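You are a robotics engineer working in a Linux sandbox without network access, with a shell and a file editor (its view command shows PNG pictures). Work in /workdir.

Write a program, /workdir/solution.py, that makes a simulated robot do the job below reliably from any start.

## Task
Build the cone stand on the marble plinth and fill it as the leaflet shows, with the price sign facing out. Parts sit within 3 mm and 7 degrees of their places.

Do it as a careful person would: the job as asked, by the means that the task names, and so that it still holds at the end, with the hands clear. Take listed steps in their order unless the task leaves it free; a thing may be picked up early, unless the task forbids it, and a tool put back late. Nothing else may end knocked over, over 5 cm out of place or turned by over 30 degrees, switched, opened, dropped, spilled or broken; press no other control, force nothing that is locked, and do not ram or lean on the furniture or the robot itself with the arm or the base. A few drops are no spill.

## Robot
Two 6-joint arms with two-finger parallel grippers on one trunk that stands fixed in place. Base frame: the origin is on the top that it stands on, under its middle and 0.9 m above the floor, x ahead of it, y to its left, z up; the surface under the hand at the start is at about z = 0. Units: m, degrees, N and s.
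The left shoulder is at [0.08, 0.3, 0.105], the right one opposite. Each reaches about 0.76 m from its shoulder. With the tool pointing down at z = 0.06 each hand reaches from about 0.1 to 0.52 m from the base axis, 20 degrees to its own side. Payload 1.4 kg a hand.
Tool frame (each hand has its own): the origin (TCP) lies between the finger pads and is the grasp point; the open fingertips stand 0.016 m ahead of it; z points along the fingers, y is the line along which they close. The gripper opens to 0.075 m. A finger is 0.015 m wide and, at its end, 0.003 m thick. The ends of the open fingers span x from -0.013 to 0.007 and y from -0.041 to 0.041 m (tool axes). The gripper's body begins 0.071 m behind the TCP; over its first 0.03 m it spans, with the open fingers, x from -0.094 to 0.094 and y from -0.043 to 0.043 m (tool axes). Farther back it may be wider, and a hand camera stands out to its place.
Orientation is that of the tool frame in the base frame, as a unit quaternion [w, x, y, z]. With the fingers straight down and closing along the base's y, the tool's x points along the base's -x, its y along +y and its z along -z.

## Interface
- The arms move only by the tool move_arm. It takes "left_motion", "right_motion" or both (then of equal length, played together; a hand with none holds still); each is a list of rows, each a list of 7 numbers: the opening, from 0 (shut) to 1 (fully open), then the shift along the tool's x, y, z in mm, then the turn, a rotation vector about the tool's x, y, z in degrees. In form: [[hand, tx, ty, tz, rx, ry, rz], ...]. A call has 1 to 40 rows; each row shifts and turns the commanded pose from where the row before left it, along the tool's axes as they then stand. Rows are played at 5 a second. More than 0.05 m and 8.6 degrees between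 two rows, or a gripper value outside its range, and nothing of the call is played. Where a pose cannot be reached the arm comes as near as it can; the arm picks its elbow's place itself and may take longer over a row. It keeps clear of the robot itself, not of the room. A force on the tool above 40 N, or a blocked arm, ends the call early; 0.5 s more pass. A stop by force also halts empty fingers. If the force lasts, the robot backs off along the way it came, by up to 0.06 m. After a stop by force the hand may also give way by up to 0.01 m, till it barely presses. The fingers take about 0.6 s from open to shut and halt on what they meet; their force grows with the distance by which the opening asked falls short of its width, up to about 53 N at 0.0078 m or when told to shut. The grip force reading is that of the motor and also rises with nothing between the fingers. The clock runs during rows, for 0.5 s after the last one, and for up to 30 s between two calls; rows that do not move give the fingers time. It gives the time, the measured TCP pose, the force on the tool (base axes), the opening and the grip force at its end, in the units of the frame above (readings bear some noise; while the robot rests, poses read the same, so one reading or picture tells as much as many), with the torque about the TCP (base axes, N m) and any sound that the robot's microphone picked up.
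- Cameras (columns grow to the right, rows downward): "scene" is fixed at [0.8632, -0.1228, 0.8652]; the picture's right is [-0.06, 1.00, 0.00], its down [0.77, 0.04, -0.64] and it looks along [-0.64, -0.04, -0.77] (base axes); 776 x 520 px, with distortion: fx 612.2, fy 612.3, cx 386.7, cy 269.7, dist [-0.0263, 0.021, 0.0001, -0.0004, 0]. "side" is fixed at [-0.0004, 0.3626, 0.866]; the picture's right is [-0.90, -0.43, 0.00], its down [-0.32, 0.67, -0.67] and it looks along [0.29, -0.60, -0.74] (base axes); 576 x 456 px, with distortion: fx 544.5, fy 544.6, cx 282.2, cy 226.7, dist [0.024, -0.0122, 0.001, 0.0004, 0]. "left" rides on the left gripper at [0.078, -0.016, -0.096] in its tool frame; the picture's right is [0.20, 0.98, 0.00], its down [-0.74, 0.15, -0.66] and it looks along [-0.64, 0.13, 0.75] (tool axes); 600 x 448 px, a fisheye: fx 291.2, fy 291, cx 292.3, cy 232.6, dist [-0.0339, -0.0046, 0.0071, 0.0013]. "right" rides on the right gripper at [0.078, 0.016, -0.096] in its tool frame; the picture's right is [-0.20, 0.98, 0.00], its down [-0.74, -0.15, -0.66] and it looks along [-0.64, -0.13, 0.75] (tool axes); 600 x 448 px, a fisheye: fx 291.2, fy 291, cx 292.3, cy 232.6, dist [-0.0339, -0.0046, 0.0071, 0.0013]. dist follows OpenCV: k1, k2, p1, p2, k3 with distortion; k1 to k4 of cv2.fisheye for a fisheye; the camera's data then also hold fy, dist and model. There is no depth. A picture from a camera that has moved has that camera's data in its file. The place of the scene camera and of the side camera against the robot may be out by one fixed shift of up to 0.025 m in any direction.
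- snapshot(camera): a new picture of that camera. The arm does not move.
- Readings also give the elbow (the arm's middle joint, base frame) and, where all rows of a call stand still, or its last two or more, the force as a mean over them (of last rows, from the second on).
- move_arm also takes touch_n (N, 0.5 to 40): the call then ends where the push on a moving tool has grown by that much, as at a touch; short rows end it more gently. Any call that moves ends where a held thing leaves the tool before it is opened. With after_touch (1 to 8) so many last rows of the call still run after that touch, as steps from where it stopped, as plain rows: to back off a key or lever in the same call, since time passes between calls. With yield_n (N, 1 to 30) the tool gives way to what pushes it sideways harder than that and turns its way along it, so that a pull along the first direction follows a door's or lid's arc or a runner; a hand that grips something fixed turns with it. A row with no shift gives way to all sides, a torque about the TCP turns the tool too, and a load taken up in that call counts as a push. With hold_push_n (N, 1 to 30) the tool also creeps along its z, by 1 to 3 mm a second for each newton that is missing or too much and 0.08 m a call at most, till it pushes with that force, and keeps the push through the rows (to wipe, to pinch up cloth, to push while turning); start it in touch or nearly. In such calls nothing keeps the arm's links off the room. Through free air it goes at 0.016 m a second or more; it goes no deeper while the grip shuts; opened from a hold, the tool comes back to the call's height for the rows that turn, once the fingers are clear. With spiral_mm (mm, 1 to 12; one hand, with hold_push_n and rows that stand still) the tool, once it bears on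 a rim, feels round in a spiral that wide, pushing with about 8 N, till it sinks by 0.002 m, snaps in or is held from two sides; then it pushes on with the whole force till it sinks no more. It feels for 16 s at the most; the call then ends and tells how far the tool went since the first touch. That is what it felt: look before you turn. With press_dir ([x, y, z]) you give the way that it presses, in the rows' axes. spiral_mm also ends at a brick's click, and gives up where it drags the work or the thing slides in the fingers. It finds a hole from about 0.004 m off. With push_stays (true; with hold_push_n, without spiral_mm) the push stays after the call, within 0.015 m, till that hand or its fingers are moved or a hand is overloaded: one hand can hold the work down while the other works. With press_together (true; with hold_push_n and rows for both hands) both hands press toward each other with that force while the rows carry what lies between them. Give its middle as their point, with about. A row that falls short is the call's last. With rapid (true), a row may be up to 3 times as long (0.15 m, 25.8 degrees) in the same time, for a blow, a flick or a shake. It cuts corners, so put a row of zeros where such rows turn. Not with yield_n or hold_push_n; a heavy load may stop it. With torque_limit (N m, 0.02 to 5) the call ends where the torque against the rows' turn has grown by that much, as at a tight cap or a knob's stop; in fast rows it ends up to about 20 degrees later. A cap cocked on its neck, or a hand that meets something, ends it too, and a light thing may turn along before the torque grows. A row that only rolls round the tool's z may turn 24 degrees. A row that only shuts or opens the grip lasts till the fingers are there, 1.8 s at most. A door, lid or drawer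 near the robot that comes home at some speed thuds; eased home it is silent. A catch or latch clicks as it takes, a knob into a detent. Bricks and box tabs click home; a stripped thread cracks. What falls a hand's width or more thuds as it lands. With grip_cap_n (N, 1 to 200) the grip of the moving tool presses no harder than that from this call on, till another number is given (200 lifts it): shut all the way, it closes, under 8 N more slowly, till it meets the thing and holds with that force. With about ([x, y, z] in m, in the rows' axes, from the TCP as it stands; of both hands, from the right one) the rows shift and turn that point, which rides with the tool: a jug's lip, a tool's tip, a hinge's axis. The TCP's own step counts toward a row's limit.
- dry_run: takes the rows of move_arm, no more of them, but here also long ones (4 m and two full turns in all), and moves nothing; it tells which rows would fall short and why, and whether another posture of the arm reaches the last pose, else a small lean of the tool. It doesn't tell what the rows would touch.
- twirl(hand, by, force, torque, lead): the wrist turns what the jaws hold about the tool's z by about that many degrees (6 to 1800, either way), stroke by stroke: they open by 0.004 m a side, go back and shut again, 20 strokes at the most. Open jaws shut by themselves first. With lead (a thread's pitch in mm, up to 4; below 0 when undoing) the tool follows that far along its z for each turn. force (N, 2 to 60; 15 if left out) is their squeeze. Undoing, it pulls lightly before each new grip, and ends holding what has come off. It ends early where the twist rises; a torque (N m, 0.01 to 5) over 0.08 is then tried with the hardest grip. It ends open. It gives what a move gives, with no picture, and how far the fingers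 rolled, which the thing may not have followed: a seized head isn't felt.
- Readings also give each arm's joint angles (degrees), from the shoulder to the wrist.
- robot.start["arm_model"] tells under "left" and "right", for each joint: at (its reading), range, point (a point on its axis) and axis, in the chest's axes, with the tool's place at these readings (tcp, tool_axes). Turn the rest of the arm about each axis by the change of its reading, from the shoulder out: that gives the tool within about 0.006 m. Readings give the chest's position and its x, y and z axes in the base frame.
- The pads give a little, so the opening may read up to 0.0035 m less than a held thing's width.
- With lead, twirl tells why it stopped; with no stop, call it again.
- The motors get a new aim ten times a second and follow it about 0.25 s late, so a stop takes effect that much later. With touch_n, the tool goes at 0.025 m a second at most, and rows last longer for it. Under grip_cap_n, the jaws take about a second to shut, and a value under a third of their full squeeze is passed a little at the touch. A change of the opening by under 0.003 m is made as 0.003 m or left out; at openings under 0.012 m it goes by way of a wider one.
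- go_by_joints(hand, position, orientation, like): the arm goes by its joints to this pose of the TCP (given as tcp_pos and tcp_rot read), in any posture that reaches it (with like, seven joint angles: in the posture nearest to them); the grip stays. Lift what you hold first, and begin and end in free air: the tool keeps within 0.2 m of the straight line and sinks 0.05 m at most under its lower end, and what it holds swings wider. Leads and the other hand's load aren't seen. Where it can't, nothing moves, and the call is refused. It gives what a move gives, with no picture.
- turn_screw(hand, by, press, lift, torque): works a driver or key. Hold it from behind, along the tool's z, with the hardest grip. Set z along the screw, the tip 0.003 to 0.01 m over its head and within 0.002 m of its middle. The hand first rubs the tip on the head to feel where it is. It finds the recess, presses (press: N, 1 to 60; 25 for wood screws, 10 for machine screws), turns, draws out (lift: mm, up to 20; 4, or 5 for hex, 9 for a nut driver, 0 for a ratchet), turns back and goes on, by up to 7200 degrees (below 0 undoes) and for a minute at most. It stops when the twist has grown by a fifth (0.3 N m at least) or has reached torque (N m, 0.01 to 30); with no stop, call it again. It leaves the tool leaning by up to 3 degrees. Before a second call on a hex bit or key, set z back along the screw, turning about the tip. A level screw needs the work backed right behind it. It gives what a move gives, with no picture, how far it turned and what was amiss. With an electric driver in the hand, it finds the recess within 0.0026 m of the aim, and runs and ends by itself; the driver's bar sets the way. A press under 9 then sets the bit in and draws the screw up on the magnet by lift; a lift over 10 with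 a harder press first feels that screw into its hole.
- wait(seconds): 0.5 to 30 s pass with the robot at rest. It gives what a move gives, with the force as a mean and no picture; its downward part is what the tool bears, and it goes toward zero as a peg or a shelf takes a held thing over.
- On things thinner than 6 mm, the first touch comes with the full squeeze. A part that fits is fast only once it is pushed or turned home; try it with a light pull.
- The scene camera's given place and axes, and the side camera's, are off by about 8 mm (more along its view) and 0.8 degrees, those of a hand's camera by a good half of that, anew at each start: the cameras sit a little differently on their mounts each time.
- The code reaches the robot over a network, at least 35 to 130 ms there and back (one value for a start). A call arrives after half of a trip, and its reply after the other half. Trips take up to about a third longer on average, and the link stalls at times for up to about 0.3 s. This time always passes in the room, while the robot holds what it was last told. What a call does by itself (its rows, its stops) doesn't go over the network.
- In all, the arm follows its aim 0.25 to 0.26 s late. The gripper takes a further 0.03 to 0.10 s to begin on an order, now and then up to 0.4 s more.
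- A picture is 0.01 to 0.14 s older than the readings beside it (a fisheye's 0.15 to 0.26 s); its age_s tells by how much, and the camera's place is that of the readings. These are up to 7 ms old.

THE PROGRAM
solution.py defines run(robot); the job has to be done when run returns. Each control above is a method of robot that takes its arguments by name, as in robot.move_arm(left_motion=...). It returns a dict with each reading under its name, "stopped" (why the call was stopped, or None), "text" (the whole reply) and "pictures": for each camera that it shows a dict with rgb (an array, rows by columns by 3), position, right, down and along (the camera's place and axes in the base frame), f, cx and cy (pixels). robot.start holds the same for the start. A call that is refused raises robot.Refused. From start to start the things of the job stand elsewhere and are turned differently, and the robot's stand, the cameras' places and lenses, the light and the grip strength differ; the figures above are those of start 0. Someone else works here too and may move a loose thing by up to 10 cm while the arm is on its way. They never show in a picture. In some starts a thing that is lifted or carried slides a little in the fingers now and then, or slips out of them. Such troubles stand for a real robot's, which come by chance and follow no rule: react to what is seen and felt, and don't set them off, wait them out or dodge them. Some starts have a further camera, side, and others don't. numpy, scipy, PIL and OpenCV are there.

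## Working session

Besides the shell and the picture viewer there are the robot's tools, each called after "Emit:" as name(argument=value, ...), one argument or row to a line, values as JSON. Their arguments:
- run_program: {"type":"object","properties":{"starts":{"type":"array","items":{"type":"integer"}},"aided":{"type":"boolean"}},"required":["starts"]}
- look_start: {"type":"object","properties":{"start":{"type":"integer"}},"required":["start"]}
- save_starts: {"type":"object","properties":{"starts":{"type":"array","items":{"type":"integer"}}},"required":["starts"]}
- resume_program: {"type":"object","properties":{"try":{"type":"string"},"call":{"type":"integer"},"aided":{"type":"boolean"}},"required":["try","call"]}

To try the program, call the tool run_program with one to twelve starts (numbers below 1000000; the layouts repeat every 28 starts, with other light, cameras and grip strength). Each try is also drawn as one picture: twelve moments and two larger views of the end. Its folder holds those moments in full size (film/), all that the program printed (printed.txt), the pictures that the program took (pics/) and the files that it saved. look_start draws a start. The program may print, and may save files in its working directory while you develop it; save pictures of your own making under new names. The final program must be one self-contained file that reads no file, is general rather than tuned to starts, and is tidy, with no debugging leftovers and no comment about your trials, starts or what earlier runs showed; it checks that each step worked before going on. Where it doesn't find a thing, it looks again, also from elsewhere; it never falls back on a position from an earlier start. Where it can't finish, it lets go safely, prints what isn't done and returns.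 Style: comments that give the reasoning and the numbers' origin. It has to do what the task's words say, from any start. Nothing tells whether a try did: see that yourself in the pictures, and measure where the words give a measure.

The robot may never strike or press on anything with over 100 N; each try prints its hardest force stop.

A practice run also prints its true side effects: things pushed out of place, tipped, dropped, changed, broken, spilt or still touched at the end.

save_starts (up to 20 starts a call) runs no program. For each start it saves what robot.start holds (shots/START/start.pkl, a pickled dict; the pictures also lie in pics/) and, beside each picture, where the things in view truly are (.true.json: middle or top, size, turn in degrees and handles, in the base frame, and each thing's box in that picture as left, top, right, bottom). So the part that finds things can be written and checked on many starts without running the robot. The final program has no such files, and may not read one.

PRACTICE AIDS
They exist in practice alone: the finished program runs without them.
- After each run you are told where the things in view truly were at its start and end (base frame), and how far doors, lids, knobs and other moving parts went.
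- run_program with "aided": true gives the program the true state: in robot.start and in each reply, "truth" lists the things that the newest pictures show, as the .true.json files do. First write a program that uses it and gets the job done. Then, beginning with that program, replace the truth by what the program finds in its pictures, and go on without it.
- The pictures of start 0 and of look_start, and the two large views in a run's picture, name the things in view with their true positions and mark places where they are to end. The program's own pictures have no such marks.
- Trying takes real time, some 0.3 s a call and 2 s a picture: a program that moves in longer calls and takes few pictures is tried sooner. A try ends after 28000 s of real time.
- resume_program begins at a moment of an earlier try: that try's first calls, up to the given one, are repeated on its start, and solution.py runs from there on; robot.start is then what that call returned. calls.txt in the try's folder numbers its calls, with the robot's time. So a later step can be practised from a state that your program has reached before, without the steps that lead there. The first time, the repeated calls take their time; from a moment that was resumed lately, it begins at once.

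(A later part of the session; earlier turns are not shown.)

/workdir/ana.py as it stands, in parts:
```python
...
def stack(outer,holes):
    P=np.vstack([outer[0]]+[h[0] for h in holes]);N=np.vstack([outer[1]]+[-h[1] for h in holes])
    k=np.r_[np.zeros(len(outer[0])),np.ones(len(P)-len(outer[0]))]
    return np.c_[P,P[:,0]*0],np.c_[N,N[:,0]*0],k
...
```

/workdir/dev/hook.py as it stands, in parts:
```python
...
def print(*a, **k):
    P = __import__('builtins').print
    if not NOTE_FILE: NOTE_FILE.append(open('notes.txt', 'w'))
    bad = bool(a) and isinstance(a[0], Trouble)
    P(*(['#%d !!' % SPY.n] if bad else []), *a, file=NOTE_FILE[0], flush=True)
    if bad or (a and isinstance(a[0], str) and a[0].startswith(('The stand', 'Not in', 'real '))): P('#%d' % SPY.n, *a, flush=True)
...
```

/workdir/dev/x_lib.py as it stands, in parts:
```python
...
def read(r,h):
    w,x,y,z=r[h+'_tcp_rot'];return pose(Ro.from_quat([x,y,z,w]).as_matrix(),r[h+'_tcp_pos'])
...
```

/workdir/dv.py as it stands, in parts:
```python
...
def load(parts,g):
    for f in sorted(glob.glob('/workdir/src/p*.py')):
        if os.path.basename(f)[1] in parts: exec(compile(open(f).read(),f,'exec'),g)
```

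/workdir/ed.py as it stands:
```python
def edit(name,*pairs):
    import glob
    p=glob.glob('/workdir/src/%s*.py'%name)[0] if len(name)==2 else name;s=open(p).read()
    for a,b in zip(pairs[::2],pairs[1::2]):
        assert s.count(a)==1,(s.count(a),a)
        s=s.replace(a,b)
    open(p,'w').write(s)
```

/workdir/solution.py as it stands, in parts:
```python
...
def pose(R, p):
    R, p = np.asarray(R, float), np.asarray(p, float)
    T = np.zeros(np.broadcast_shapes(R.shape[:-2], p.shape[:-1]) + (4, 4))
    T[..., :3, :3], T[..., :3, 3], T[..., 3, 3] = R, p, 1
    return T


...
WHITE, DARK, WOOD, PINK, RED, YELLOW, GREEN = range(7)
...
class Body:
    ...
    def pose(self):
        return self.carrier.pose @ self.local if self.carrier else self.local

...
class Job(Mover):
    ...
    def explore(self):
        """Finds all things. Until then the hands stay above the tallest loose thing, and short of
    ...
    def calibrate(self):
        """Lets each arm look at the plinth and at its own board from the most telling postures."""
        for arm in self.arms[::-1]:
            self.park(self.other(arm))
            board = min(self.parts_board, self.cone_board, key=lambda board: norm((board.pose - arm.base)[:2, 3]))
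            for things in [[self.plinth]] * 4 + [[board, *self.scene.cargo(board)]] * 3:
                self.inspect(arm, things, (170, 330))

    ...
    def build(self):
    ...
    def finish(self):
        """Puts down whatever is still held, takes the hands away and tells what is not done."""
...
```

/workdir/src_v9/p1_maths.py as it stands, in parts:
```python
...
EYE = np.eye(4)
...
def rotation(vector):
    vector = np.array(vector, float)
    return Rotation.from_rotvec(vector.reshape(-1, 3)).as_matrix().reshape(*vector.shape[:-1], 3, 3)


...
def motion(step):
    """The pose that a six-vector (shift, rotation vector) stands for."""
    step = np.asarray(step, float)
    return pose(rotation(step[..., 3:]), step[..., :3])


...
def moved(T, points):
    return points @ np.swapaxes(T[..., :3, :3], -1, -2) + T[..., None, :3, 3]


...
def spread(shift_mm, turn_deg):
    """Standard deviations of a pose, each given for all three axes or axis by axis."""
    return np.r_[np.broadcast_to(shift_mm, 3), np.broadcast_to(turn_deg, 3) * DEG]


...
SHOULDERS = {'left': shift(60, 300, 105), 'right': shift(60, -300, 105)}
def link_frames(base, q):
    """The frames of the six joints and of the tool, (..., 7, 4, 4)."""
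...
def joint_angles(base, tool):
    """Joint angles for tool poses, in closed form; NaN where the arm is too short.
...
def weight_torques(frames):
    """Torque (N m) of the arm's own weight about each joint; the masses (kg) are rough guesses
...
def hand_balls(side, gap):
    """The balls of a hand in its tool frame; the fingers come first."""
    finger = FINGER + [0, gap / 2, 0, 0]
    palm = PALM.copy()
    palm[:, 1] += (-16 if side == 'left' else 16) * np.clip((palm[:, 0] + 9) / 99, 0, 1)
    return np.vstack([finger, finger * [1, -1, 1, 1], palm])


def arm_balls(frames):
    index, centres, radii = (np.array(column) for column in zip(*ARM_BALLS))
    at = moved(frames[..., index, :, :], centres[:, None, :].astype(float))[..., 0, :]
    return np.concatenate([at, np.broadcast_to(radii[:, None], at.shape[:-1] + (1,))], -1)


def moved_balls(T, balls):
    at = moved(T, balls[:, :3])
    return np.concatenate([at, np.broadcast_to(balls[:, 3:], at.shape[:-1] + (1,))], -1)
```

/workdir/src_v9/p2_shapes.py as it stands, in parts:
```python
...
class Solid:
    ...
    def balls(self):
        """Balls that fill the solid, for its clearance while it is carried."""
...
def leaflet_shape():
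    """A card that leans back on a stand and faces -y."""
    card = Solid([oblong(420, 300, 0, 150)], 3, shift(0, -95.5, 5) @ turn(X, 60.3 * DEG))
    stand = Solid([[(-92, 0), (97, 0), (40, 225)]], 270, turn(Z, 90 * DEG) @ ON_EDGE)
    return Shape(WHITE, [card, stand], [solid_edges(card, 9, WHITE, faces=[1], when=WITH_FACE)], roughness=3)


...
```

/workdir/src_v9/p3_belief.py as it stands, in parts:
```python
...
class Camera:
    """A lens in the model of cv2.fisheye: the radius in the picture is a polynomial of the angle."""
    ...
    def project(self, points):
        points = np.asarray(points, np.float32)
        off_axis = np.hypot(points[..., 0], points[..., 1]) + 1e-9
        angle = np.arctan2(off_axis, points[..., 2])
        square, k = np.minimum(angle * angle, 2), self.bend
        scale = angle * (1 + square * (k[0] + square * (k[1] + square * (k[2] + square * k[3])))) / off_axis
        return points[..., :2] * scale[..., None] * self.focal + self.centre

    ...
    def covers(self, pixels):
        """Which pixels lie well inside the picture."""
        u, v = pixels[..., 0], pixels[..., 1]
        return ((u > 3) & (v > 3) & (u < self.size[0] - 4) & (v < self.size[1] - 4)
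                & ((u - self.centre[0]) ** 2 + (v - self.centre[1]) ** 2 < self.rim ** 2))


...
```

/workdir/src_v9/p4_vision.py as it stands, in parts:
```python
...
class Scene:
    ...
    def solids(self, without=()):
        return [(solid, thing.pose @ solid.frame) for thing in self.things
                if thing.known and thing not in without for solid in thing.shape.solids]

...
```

View /workdir/runs/019_start2242/film.png

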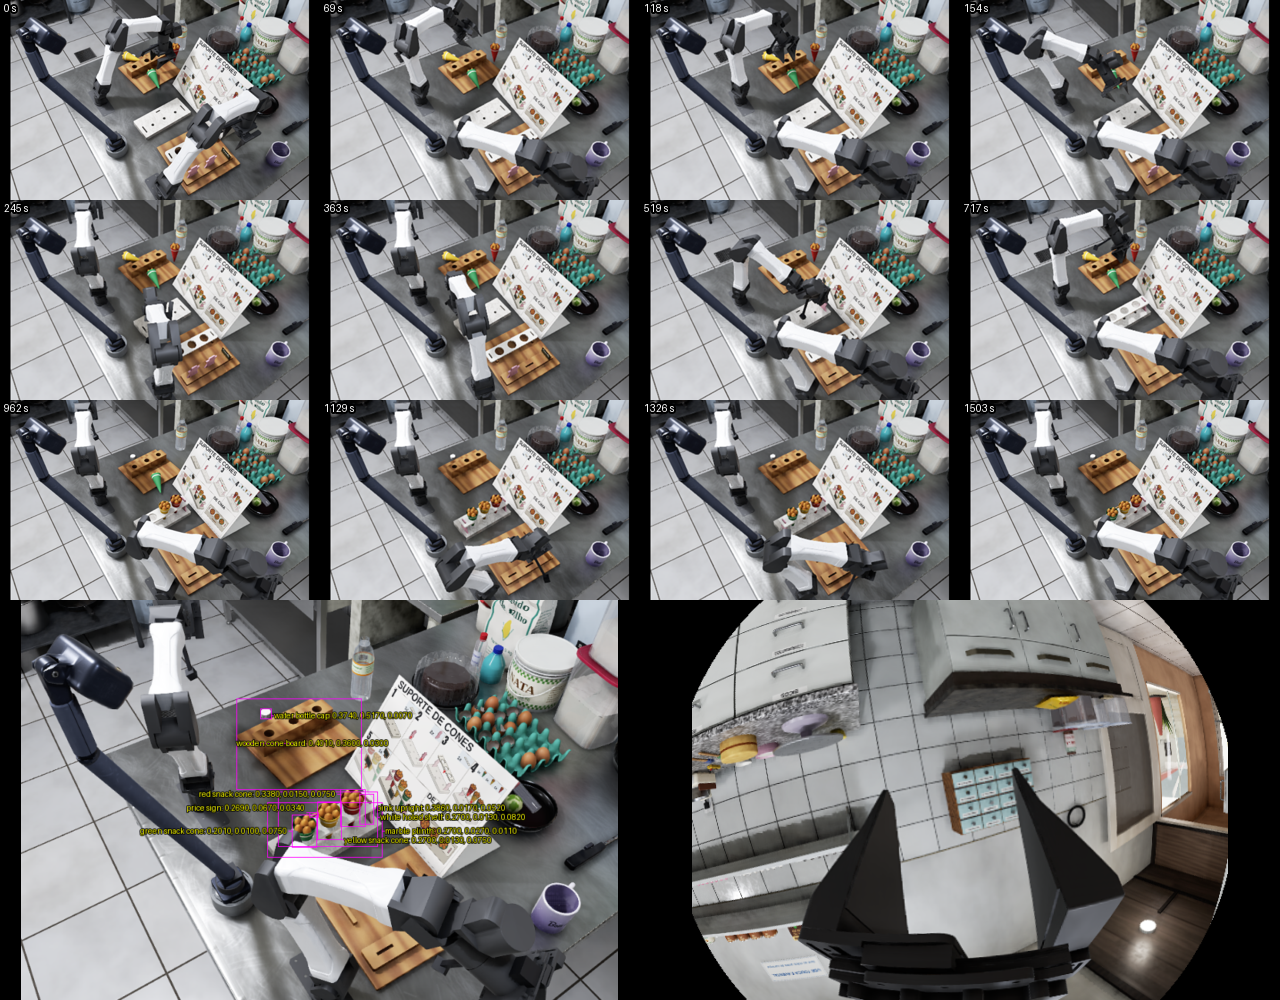

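```bash
cd /workdir && awk -F'[# ]' '$2>=440 && $2<=536' runs/019_start2242/notes.txt | cut -c1-200; awk -F'[# ]' '$2>=380 && $2<=396' runs/019_start2242/notes.txt | cut -c1-200
```

```text
#444 1244s   inserted to 15.6
#445 1244s look r pabo+57/63(1) prsi+32/57(7) | slid [ 0.5 -0.   2.2 -0.2 -2.   0.1] sd [1.1 1.  1.1 0.7 0.8 0.7]
#448 1248s look r pabo+55/55(2) prsi+34/56(22) | slid [-0.6 -0.1  2.  -0.1 -0.4  0.2] sd [1.  0.8 1.  0.6 0.8 0.7]
#448 1248s WATCH
#452 1271s look l pl+21/27(1) prsi+44/65(34)>52/61(78) | slid [ -0.2   0.   -0.3   0.4 -11.3   0.8] sd [1.1 0.9 0.7 1.  0.7 0.7]
#458 1278s look r pabo+46/46(1) prsi+58/64(4) | slid [  0.4  -0.7  -1.1   0.5 -11.    0.9] sd [1.  0.7 0.7 0.5 0.5 0.6]
#459 1278s look l pl+18/25(0) pabo+59/67(2) prsi+55/61(1) | slid [  0.2  -0.6  -0.9   0.7 -10.8   1.2] sd [0.9 0.6 0.5 0.5 0.4 0.4]
#464 1286s   inserted to 1.5
#465 1286s look r pabo+42/44(0) prsi+45/49(1) | slid [  0.7  -0.7  -1.2   0.7 -11.3   1.2] sd [1.  0.8 0.8 0.8 0.4 0.5]
#466 1286s look l pl+19/25(0) pabo+59/67(1) prsi+38/43(0) | slid [  0.6  -0.7  -1.2   0.8 -11.3   1.3] sd [1.  0.6 0.6 0.7 0.4 0.4]
#472 1313s look r prsi+59/85(15)
#475 1324s look r pl+50/57(1) prsi+61/126(12)>102/112(98)
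#475 1324s plan price sign 1.4 right direct 0s
#475 1324s PICK price sign right at [ 287.2 -302.    36.6] grasp [ 0.  0. 20.] y [1. 0. 0.] z [ 0.  0. -1.] w 57.0 tool z [ 0.  0. -1.] lift 28
#478 1334s look r prsi+61/66(4)
#480 1336s look r prsi+59/67(2)
#482 1338s look r prsi+58/71(3)
#485 1343s look r prsi+54/59(3) local [-0.6  0.1 20.5] | slid [ 0.  0. -0. -0.  0. -0.] sd [1.  0.7 0.8 0.5 0.8 0.7]
#485 1343s   held gap 56.9 grip 52
#485 1343s plan price sign 5.1 right direct 0s
#485 1343s PLACE price sign goal [263.   68.   34.5] release 0
#489 1365s look r pl+21/25(2) prsi+28/29(0) | slid [ 0.1  0.1 -0.   0.1  0.1 -0. ] sd [0.4 0.7 1.1 1.  0.7 0.6] at [ 3.4 -4.2 32.4 -0.9 -0.1 -0. ]
#491 1366s look r pl+27/27(1) prsi?0/9(-1) | slid [ 0.1  0.1 -0.   0.1  0.1 -0. ] sd [0.4 0.7 1.1 1.  0.7 0.6] at [-0.8 -0.3 29.2  0.2  0.1 -0.1]
#491 1366s WATCH
#494 1378s look l pl+87/95(2) prsi+91/112(1) | slid [-0.7  0.1  0.8  0.5  0.7  0.1] sd [0.3 0.7 0.3 1.1 0.5 1. ] at [-0.8  0.7 29.9 -0.3 -0.3 -0.1]
#502 1387s look r pl?10/17(0) prsi?0/0(-1) | slid [-0.7  0.1  0.9  0.5  0.7  0.1] sd [0.4 0.7 0.5 1.1 0.5 1. ] at [-0.1  1.1 16.2  0.2 -0.2 -0. ]
#503 1387s look l pl+76/93(2) prsi+103/111(4) | slid [-0.3  0.2  0.7  0.3 -0.3  0.2] sd [0.3 0.6 0.3 0.9 0.4 0.9] at [-0.3  1.  16.   1.2  0.1  0.1]
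#511 1396s look r pl?8/18(4) prsi?0/0(-1) | slid [-0.3  0.2  0.7  0.3 -0.3  0.2] sd [0.4 0.7 0.4 1.  0.4 0.9] at [ 0.7 -0.9 15.3  0.  -0.2  0.2]
#512 1396s look l pl+74/87(0) prsi+94/112(1) | slid [-0.3  0.2  0.6  0.2 -0.1  0.4] sd [0.3 0.6 0.3 0.9 0.3 0.8] at [ 0.7 -1.1 15.1 -0.2 -0.1  0.3]
#514 1398s look r pl?11/23(1)>7/16(32)>7/15(71) prsi?0/0(-1) | slid [-0.3  0.2  0.7  0.2 -0.1  0.4] sd [0.3 0.7 0.4 0.9 0.3 0.8] at [ 0.2 -0.1 17.2  0.   0.2  0.2]
#515 1398s look l pl+78/93(1) prsi+102/114(1) | slid [-0.4  0.1  0.7  0.1 -0.3  0.5] sd [0.3 0.6 0.3 0.8 0.3 0.8] at [ 0.2 -0.  17.3  0.2  0.3  0.3]
#520 1406s   inserted to 0.8
#521 1406s look r pl?0/8(-1) prsi?0/0(-1) | slid [-0.4  0.1  0.7  0.1 -0.3  0.5] sd [0.9 1.4 1.1 1.8 0.4 1. ] at [-0.4  0.3  0.5 -0.5  0.2 -0.3]
#522 1406s look l pl+68/85(0) prsi+75/94(2) | slid [-0.9  0.1  0.5  0.2  0.3  0.5] sd [0.4 1.3 0.5 1.5 0.3 0.9] at [-0.1  0.6  0.2 -1.   0.1 -0.2]
#527 1421s look r pl+25/25(0) prsi?0/0(-1)
#533 1453s look l pl+82/87(2) prsi+81/92(2)
#535 1459s look l pl+70/73(1) prsi+111/123(2)
#535 1459s sits price sign True [-0.8  0.4 -1.  -0.3 -0.2 -1. ]
#535 1459s REVIEW
#380 1126s look r pl+65/68(1) prsi+73/75(6)
#380 1126s plan price sign 1.4 right direct 0s
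#380 1126s PICK price sign right at [ 375.8 -308.1   36.7] grasp [ 0.  0. 20.] y [1. 0. 0.] z [ 0.  0. -1.] w 57.0 tool z [ 0. -0. -1.] lift 28
#384 1139s look r prsi+53/66(15)
#386 1141s look r prsi+59/67(3)
#388 1144s look r prsi+63/71(3)
#391 1148s look r prsi+60/63(7) local [-0.5 -0.4 19.6] | slid [0. 0. 0. 0. 0. 0.] sd [0.6 0.9 0.8 0.5 0.7 0.6]
#391 1148s   held gap 57.2 grip 52
#391 1148s plan price sign 6.4 right via 1s
#391 1148s PLACE price sign stopover [ 375.5 -308.3   36.1] release 0
#393 1151s look r pabo+46/47(1) prsi+54/60(2) | slid [ 0.2  0.2 -0.2 -0.1 -0.3 -0. ] sd [0.6 1.  0.9 0.6 0.6 0.5]
#394 1151s look r pabo+47/47(0) prsi+53/60(1) | slid [ 0.3  0.2 -0.3 -0.1 -0.3 -0.1] sd [0.6 0.9 0.7 0.4 0.5 0.5]
#396 1153s look r pabo+44/46(0) prsi+43/60(7) | slid [ 0.5  0.2 -0.1  0.1 -0.3 -0.1] sd [0.6 0.9 0.7 0.4 0.5 0.5]
```

```bash
cd /workdir && export OMP_NUM_THREADS=1 OPENBLAS_NUM_THREADS=1 && ls shots | tr '\n' ' '; echo; ls shots/0 shots/0/pics 2>/dev/null | head -30; python - <<'EOF'
import json, glob
f = sorted(glob.glob('shots/0/**/*scene*.true.json', recursive=True))[0]
d = json.load(open(f)); print(type(d)); 
for t in (d if isinstance(d, list) else d.get('things', d)):
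    print(t)
EOF
```

```text
0 1 10 11 12 13 14 15 16 17 18 19 2 20 21 22 23 24 25 26 27 28 29 3 30 31 32 33 34 35 36 37 38 39 4 5 6 7 8 9 
shots/0:
pics
start.pkl

shots/0/pics:
000_left.json
000_left.png
000_left.true.json
000_right.json
000_right.png
000_right.true.json
000_scene.json
000_scene.png
000_scene.true.json
000_side.json
000_side.png
000_side.true.json
<class 'dict'>
{'name': 'marble plinth', 'centre': [0.265, -0.119, 0.011], 'size': [0.27, 0.116, 0.022], 'yaw': -13.0, 'tilt': 0, 'foot_top_z': [0.0, 0.022], 'box': [348, 259, 457, 407]}
{'name': 'pink upright', 'centre': [0.203, -0.527, 0.054], 'size': [0.056, 0.006, 0.088], 'yaw': -2.0, 'tilt': 0, 'foot_top_z': [0.011, 0.098], 'box': [162, 248, 184, 294]}
{'name': 'pink upright', 'centre': [0.293, -0.531, 0.054], 'size': [0.056, 0.006, 0.088], 'yaw': -2.0, 'tilt': 0, 'foot_top_z': [0.011, 0.098], 'box': [143, 289, 167, 337]}
{'name': 'white holed shelf', 'centre': [0.288, -0.41, 0.028], 'size': [0.26, 0.058, 0.008], 'yaw': -3.0, 'tilt': 0, 'foot_top_z': [0.024, 0.032], 'box': [191, 262, 265, 394]}
{'name': 'price sign', 'centre': [0.383, -0.535, 0.036], 'size': [0.058, 0.006, 0.052], 'yaw': -93.0, 'tilt': 0, 'foot_top_z': [0.011, 0.062], 'box': [115, 353, 159, 372]}
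{'name': 'red snack cone', 'centre': [0.357, 0.244, 0.027], 'size': [0.056, 0.056, 0.133], 'yaw': -139.0, 'tilt': 78, 'foot_top_z': [-0.019, 0.072], 'box': [620, 349, 664, 421]}
{'name': 'yellow snack cone', 'centre': [0.322, 0.045, 0.027], 'size': [0.056, 0.056, 0.133], 'yaw': 119.0, 'tilt': 77, 'foot_top_z': [-0.021, 0.075], 'box': [484, 329, 538, 390]}
{'name': 'green snack cone', 'centre': [0.478, 0.083, 0.027], 'size': [0.056, 0.056, 0.133], 'yaw': -173.0, 'tilt': 78, 'foot_top_z': [-0.021, 0.075], 'box': [497, 429, 582, 470]}
{'name': 'water bottle cap', 'centre': [0.382, 0.312, 0.007], 'size': [0.032, 0.032, 0.014], 'yaw': -90.0, 'tilt': 0, 'foot_top_z': [0.0, 0.014], 'box': [666, 395, 677, 415]}
{'name': 'wooden cone board', 'centre': [0.447, 0.159, 0.03], 'size': [0.26, 0.28, 0.06], 'yaw': -92.0, 'tilt': 0, 'foot_top_z': [0.0, 0.06], 'box': [496, 349, 696, 542]}
{'name': 'wooden parts board', 'centre': [0.286, -0.46, 0.012], 'size': [0.26, 0.28, 0.024], 'yaw': -92.0, 'tilt': 0, 'foot_top_z': [0.0, 0.024], 'box': [99, 260, 296, 410]}
{'name': 'water bottle', 'centre': [0.678, 0.204, 0.106], 'size': [0.065, 0.063, 0.212], 'yaw': -98.0, 'tilt': 0, 'foot_top_z': [0.0, 0.212]}
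{'name': 'purple mug', 'centre': [0.622, -0.598, 0.046], 'size': [0.115, 0.076, 0.091], 'yaw': -33.0, 'tilt': 0, 'foot_top_z': [0.0, 0.091], 'handles': [[0.664, -0.626, 0.052]], 'box': [-17, 462, 86, 541]}
```

```bash
cd /workdir && export OMP_NUM_THREADS=1 OPENBLAS_NUM_THREADS=1 && cat > t43.py <<'EOF'
import sys, json, glob, pickle, os, numpy as np
exec(open('src_v9/p1_maths.py').read())
MODELLED = ('plinth', 'upright', 'shelf', 'sign', 'cone', 'board', 'cap', 'leaflet')
def things(layout):
    out = {}
    for s in (layout, layout + 28):
        for f in glob.glob(f'shots/{s}/pics/*.true.json'):
            d = json.load(open(f))
            for t in d['things'] if 'things' in d else []:
                if not any(k in t['name'] for k in MODELLED) and t['centre'][2] > 0: out[t['name']] = t
    return out
def dist(t, balls):
    c, s, a = np.array(t['centre']) * 1000, np.array(t['size']) * 500, np.radians(t['yaw'])
    p = (balls[..., :3] - c) @ rotation(a * Z)
    return norm(np.maximum(abs(p) - s, 0), axis=-1) - balls[..., 3]
for d in sorted(sum((glob.glob(f'runs/{r}_start*') for r in sys.argv[1:]), [])):
    start = int(d.split('start')[1]); T = things(start % 28); L = pickle.load(open(d + '/log.pkl', 'rb'))['log']; best = {}
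    for e in L:
        if e['call'] != 'move_arm': continue
        for side in ('left', 'right'):
            rows = e['kw'].get(side + '_motion')
            if not rows: continue
            C = [e['cmd'][side]]
            for r in rows: C.append(C[-1] @ motion(np.array(r[1:]) * spread(1, 1)))
            q = joint_angles(SHOULDERS[side], np.array(C)); q = q[~np.isnan(q).any(1)]
            if not len(q): continue
            err = e['err'][side]; fr = link_frames(SHOULDERS[side] @ motion(err[:6]), q + err[6:12] + err[12:18] * weight_torques(link_frames(EYE, q[-1])))
            b = np.concatenate([moved_balls(fr[:, 6], hand_balls(side, 75 * rows[0][0])), arm_balls(fr)], 1)
            for n, t in T.items():
                m = dist(t, b).min()
                if m < best.get(n, (1e9,))[0]: best[n] = (m, e['n'])
    print(d[5:], start % 28, ' '.join('%s %.0f(#%d)' % (n.split()[-1], m, k) for n, (m, k) in sorted(best.items(), key=lambda x: x[1][0])[:3]), flush=True)
EOF
python t43.py 017 018 019
```

```text
017_start1123 3 bottle 13(#193)
017_start1127 7 bottle 40(#198) mug 152(#353) dish 222(#353)
017_start1135 15 mug 81(#345) bottle 107(#189) dish 228(#370)
017_start1139 19 bottle 101(#45) dish 223(#384) lime 241(#384)
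017_start1143 23 bottle 55(#263) mug 102(#1) dish 232(#1)
017_start1146 26 bottle 59(#254) mug 112(#1) dish 233(#1)
018_start2240 0 bottle 74(#33) mug 152(#312)
018_start2241 1 mug 93(#331) bottle 125(#187) dish 233(#1)
018_start2245 5 bottle 65(#361) mug 174(#405) dish 238(#1)
018_start2249 9 bottle 79(#179) mug 152(#311)
018_start2251 11 mug 105(#329) bottle 115(#183)
018_start2253 13 bottle 50(#249) dish 232(#1) lime 241(#1)
018_start2254 14 bottle 56(#238) dish 233(#1)
018_start2260 20 bottle 17(#304) dish 233(#1) lime 242(#1)
019_start2242 2 bottle 39(#266) mug 65(#420) dish 218(#403)
019_start2244 4 bottle 91(#207) dish 233(#165) lime 246(#165)
019_start2246 6 bottle 89(#190) mug 108(#303) dish 233(#1)
019_start2248 8 bottle 24(#199) mug 173(#1) dish 234(#1)
019_start2250 10 bottle 36(#299) dish 217(#169) lime 233(#169)
019_start2252 12 bottle 41(#232)
019_start2256 16 bottle 66(#236) mug 114(#1) dish 230(#45)
019_start2257 17 bottle 44(#299) dish 233(#1) lime 242(#1)
019_start2261 21 bottle 74(#333) mug 133(#362) dish 243(#366)
019_start2262 22 bottle 62(#201) mug 165(#361) dish 220(#277)
019_start2265 25 bottle 52(#260)
019_start2267 27 bottle 83(#250) mug 179(#337) dish 233(#1)
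```

```bash
cd /workdir && export OMP_NUM_THREADS=1 OPENBLAS_NUM_THREADS=1 && cat > t44.py <<'EOF'
import pickle, glob, numpy as np
for f in sorted(glob.glob('src_v9/p[123]*.py')): exec(open(f).read())
shape = leaflet_shape(); card = shape.solids[0]; cands = []
for d in ['runs/019_start2242', 'runs/019_start2248', 'runs/019_start2261', 'runs/019_start2256']:
    D = pickle.load(open(d + '/log.pkl', 'rb'))
    for e in D['log']:
        if e['call'] != 'snapshot' or e['kw']['camera'] == 'scene' or 'leaflet' not in e['things']: continue
        side = e['kw']['camera']; shot = e['r']['pictures'][side]; cam = Camera(side, shot)
        err, q = e['err'][side], e['q'][side]
        tool = link_frames(SHOULDERS[side] @ motion(err[:6]), q + err[6:12] + err[12:18] * weight_torques(link_frames(EYE, q)))[6]
        view = tool @ inv(link_frames(SHOULDERS[side], q)[6]) @ cam.given @ motion(err[24:])
        T = inv(view) @ e['things']['leaflet'][2] @ card.frame
        u, v = np.meshgrid(np.linspace(-210, 210, 15), np.linspace(300, 0, 11))
        px = cam.project(moved(T, np.c_[u.ravel(), v.ravel(), 0 * u.ravel()]))
        ok = cam.covers(px) & (px[:, 1] < 300)
        if (inv(T)[2, 3] > 0) and ok.mean() > 0.85: cands.append((cv2.contourArea(cv2.convexHull(px[ok].astype(np.float32))), T, cam, shot['rgb']))
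cands.sort(key=lambda c: -c[0]); print(len(cands), [int(c[0]) for c in cands[:5]])
u, v = np.meshgrid(np.linspace(-215, 215, 860), np.linspace(305, -5, 620)); out = []
for a, T, cam, rgb in cands[:2]:
    px = cam.project(moved(T, np.c_[u.ravel(), v.ravel(), 0 * u.ravel()])).reshape(620, 860, 2)
    out.append(cv2.remap(rgb, px, None, cv2.INTER_CUBIC))
cv2.imwrite('v/leaf.png', np.hstack(out)[..., ::-1])
EOF
python t44.py
```

```text
38 [108533, 107055, 93131, 92497, 89094]
```

View /workdir/v/leaf.png

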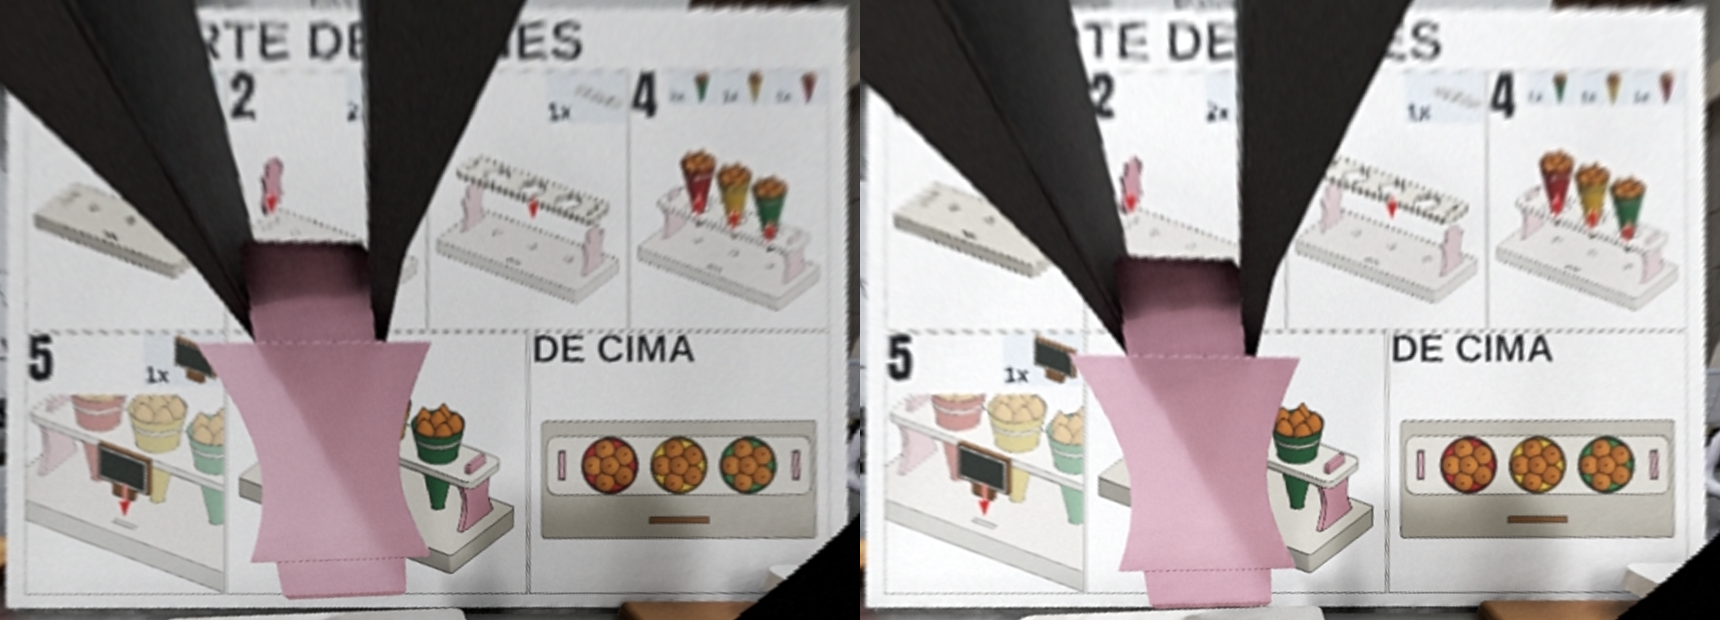

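```bash
cd /workdir && export OMP_NUM_THREADS=1 OPENBLAS_NUM_THREADS=1 && python - <<'EOF'
from ed import edit
edit('p1', '''The leaflet's steps: two uprights into the plinth's end slots, the shelf onto their tabs, the
red, yellow and green cone into the shelf (left to right, seen from the sign's side), and last
the price sign into its slot with the text facing out.
''', '''The leaflet's steps: two uprights into the plinth's end slots, the shelf onto their tabs, the
red, yellow and green cone into the shelf (left to right, seen from the sign's side; one step,
so in any order), and last the price sign into its slot with the text facing out.
''')
edit('p3', '''        """How far a fitted pose is from the believed one, in squared standard deviations."""
''', '''        """How far a fitted pose is from the believed one, in squared standard deviations. With six
        variables, chance exceeds 25 about once in 3000 times."""
''')
edit('p4', '''        level = max(np.percentile(low, 93), 150)
        self.colours = np.stack([
''', '''        level = max(np.percentile(low, 93), 150)  # how bright white is in this picture
        # A row for each colour, from WHITE to GREEN. As r, g and b are shares of the brightest channel,
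        # shade drops out. Each ramp lies between the things' measured colour and the next nearest one.
        self.colours = np.stack([
''')
edit('p4', '''        Returns the things that showed.''', '''        Returns the things that showed.''')
edit('p4', '''        """Corrects the belief by a thing's outline near its believed place; True if it is there."""
''', '''        """Corrects the belief by a thing's outline near its believed place; True if it is there.

        A true outline matches 70 to 100 % of its samples and a false one seldom half, which sets the
        shares asked for here. Fewer than 20 samples cannot fix the six variables of a pose."""
''')
edit('p5', '''    LEVERS = np.array([600, 600, 500, 260, 220, 140])  # how far a joint's radian moves the hand
''', '''    LEVERS = np.array([600, 600, 500, 260, 220, 140])  # about how far each joint is from the fingertips
''')
edit('p7', '''    FAR_SIDE = 640  # the x from which the kitchen's other things stand
    CONE_GRIP = 14  # N; enough for a cone's weight, and gentle on its paper
''', '''    FAR_SIDE = 640  # the x from which the kitchen's other things stand; the bottle is the nearest
    CONE_GRIP = 14  # N; a quarter of the full squeeze bears a cone's weight, and is gentle on its paper
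''')
edit('p7', '''    def build(self):
        self.explore()
        self.calibrate()
        for _ in range(60):
''', '''    def build(self):
        """Works through the leaflet. A step that fails is planned anew from what is seen then."""
        self.explore()
        self.calibrate()
        for _ in range(60):  # seven parts, with ample room for stopovers and mishaps
''')
edit('p7', '''            except Trouble as trouble:
                print(trouble)
                self.failures[thing] += trouble.weight
                if self.failures[thing] > 10:
''', '''            except (Trouble, ValueError) as trouble:  # numpy raises the latter for a degenerate fit or path
                print(trouble)
                self.failures[thing] += 4 if isinstance(trouble, NotFound) else 1  # a search is long and thorough
                if self.failures[thing] > 10:
''')
edit('p1', '''    """A step did not work; the message says what is amiss."""
    weight = 1  # how much it counts toward giving up
''', '''    """A step did not work; the message says what is amiss."""
''')
edit('p1', '''    """A search of the whole table was in vain."""
    weight = 4
''', '''    """A search of the whole table was in vain."""
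''')
edit('p7', '''    except Trouble as trouble:
        print(trouble)
    job.finish()
''', '''    except Trouble as trouble:
        print(trouble)
    finally:
        job.finish()
''')
EOF
cat src/p*.py > solution.py && python -c "import solution; print('ok')" && wc -l solution.py && awk 'length > 120' solution.py | wc -l; grep -n "open(\|pickle\|truth\|\.weight\b\|start [0-9]\|trial\|earlier run\|debug\|TODO" solution.py; python -m pyflakes solution.py 2>&1 | head; diff <(cat src_v9/p*.py) solution.py; cp -r src src_v10
```

```text
ok
2160 solution.py
0
python3.13: No module named pyflakes
4,5c4,5
< red, yellow and green cone into the shelf (left to right, seen from the sign's side), and last
< the price sign into its slot with the text facing out.
---
> red, yellow and green cone into the shelf (left to right, seen from the sign's side; one step,
> so in any order), and last the price sign into its slot with the text facing out.
32d31
<     weight = 1  # how much it counts toward giving up
37d35
<     weight = 4
554c552,553
<         """How far a fitted pose is from the believed one, in squared standard deviations."""
---
>         """How far a fitted pose is from the believed one, in squared standard deviations. With six
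>         variables, chance exceeds 25 about once in 3000 times."""
832c831,833
<         level = max(np.percentile(low, 93), 150)
---
>         level = max(np.percentile(low, 93), 150)  # how bright white is in this picture
>         # A row for each colour, from WHITE to GREEN. As r, g and b are shares of the brightest channel,
>         # shade drops out. Each ramp lies between the things' measured colour and the next nearest one.
1096c1097,1100
<         """Corrects the belief by a thing's outline near its believed place; True if it is there."""
---
>         """Corrects the belief by a thing's outline near its believed place; True if it is there.
> 
>         A true outline matches 70 to 100 % of its samples and a false one seldom half, which sets the
>         shares asked for here. Fewer than 20 samples cannot fix the six variables of a pose."""
1297c1301
<     LEVERS = np.array([600, 600, 500, 260, 220, 140])  # how far a joint's radian moves the hand
---
>     LEVERS = np.array([600, 600, 500, 260, 220, 140])  # about how far each joint is from the fingertips
1718,1719c1722,1723
<     FAR_SIDE = 640  # the x from which the kitchen's other things stand
<     CONE_GRIP = 14  # N; enough for a cone's weight, and gentle on its paper
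---
>     FAR_SIDE = 640  # the x from which the kitchen's other things stand; the bottle is the nearest
>     CONE_GRIP = 14  # N; a quarter of the full squeeze bears a cone's weight, and is gentle on its paper
2116a2121
>         """Works through the leaflet. A step that fails is planned anew from what is seen then."""
2119c2124
<         for _ in range(60):
---
>         for _ in range(60):  # seven parts, with ample room for stopovers and mishaps
2129c2134
<             except Trouble as trouble:
---
>             except (Trouble, ValueError) as trouble:  # numpy raises the latter for a degenerate fit or path
2131c2136
<                 self.failures[thing] += trouble.weight
---
>                 self.failures[thing] += 4 if isinstance(trouble, NotFound) else 1  # a search is long and thorough
2154c2159,2160
<     job.finish()
---
>     finally:
>         job.finish()
```

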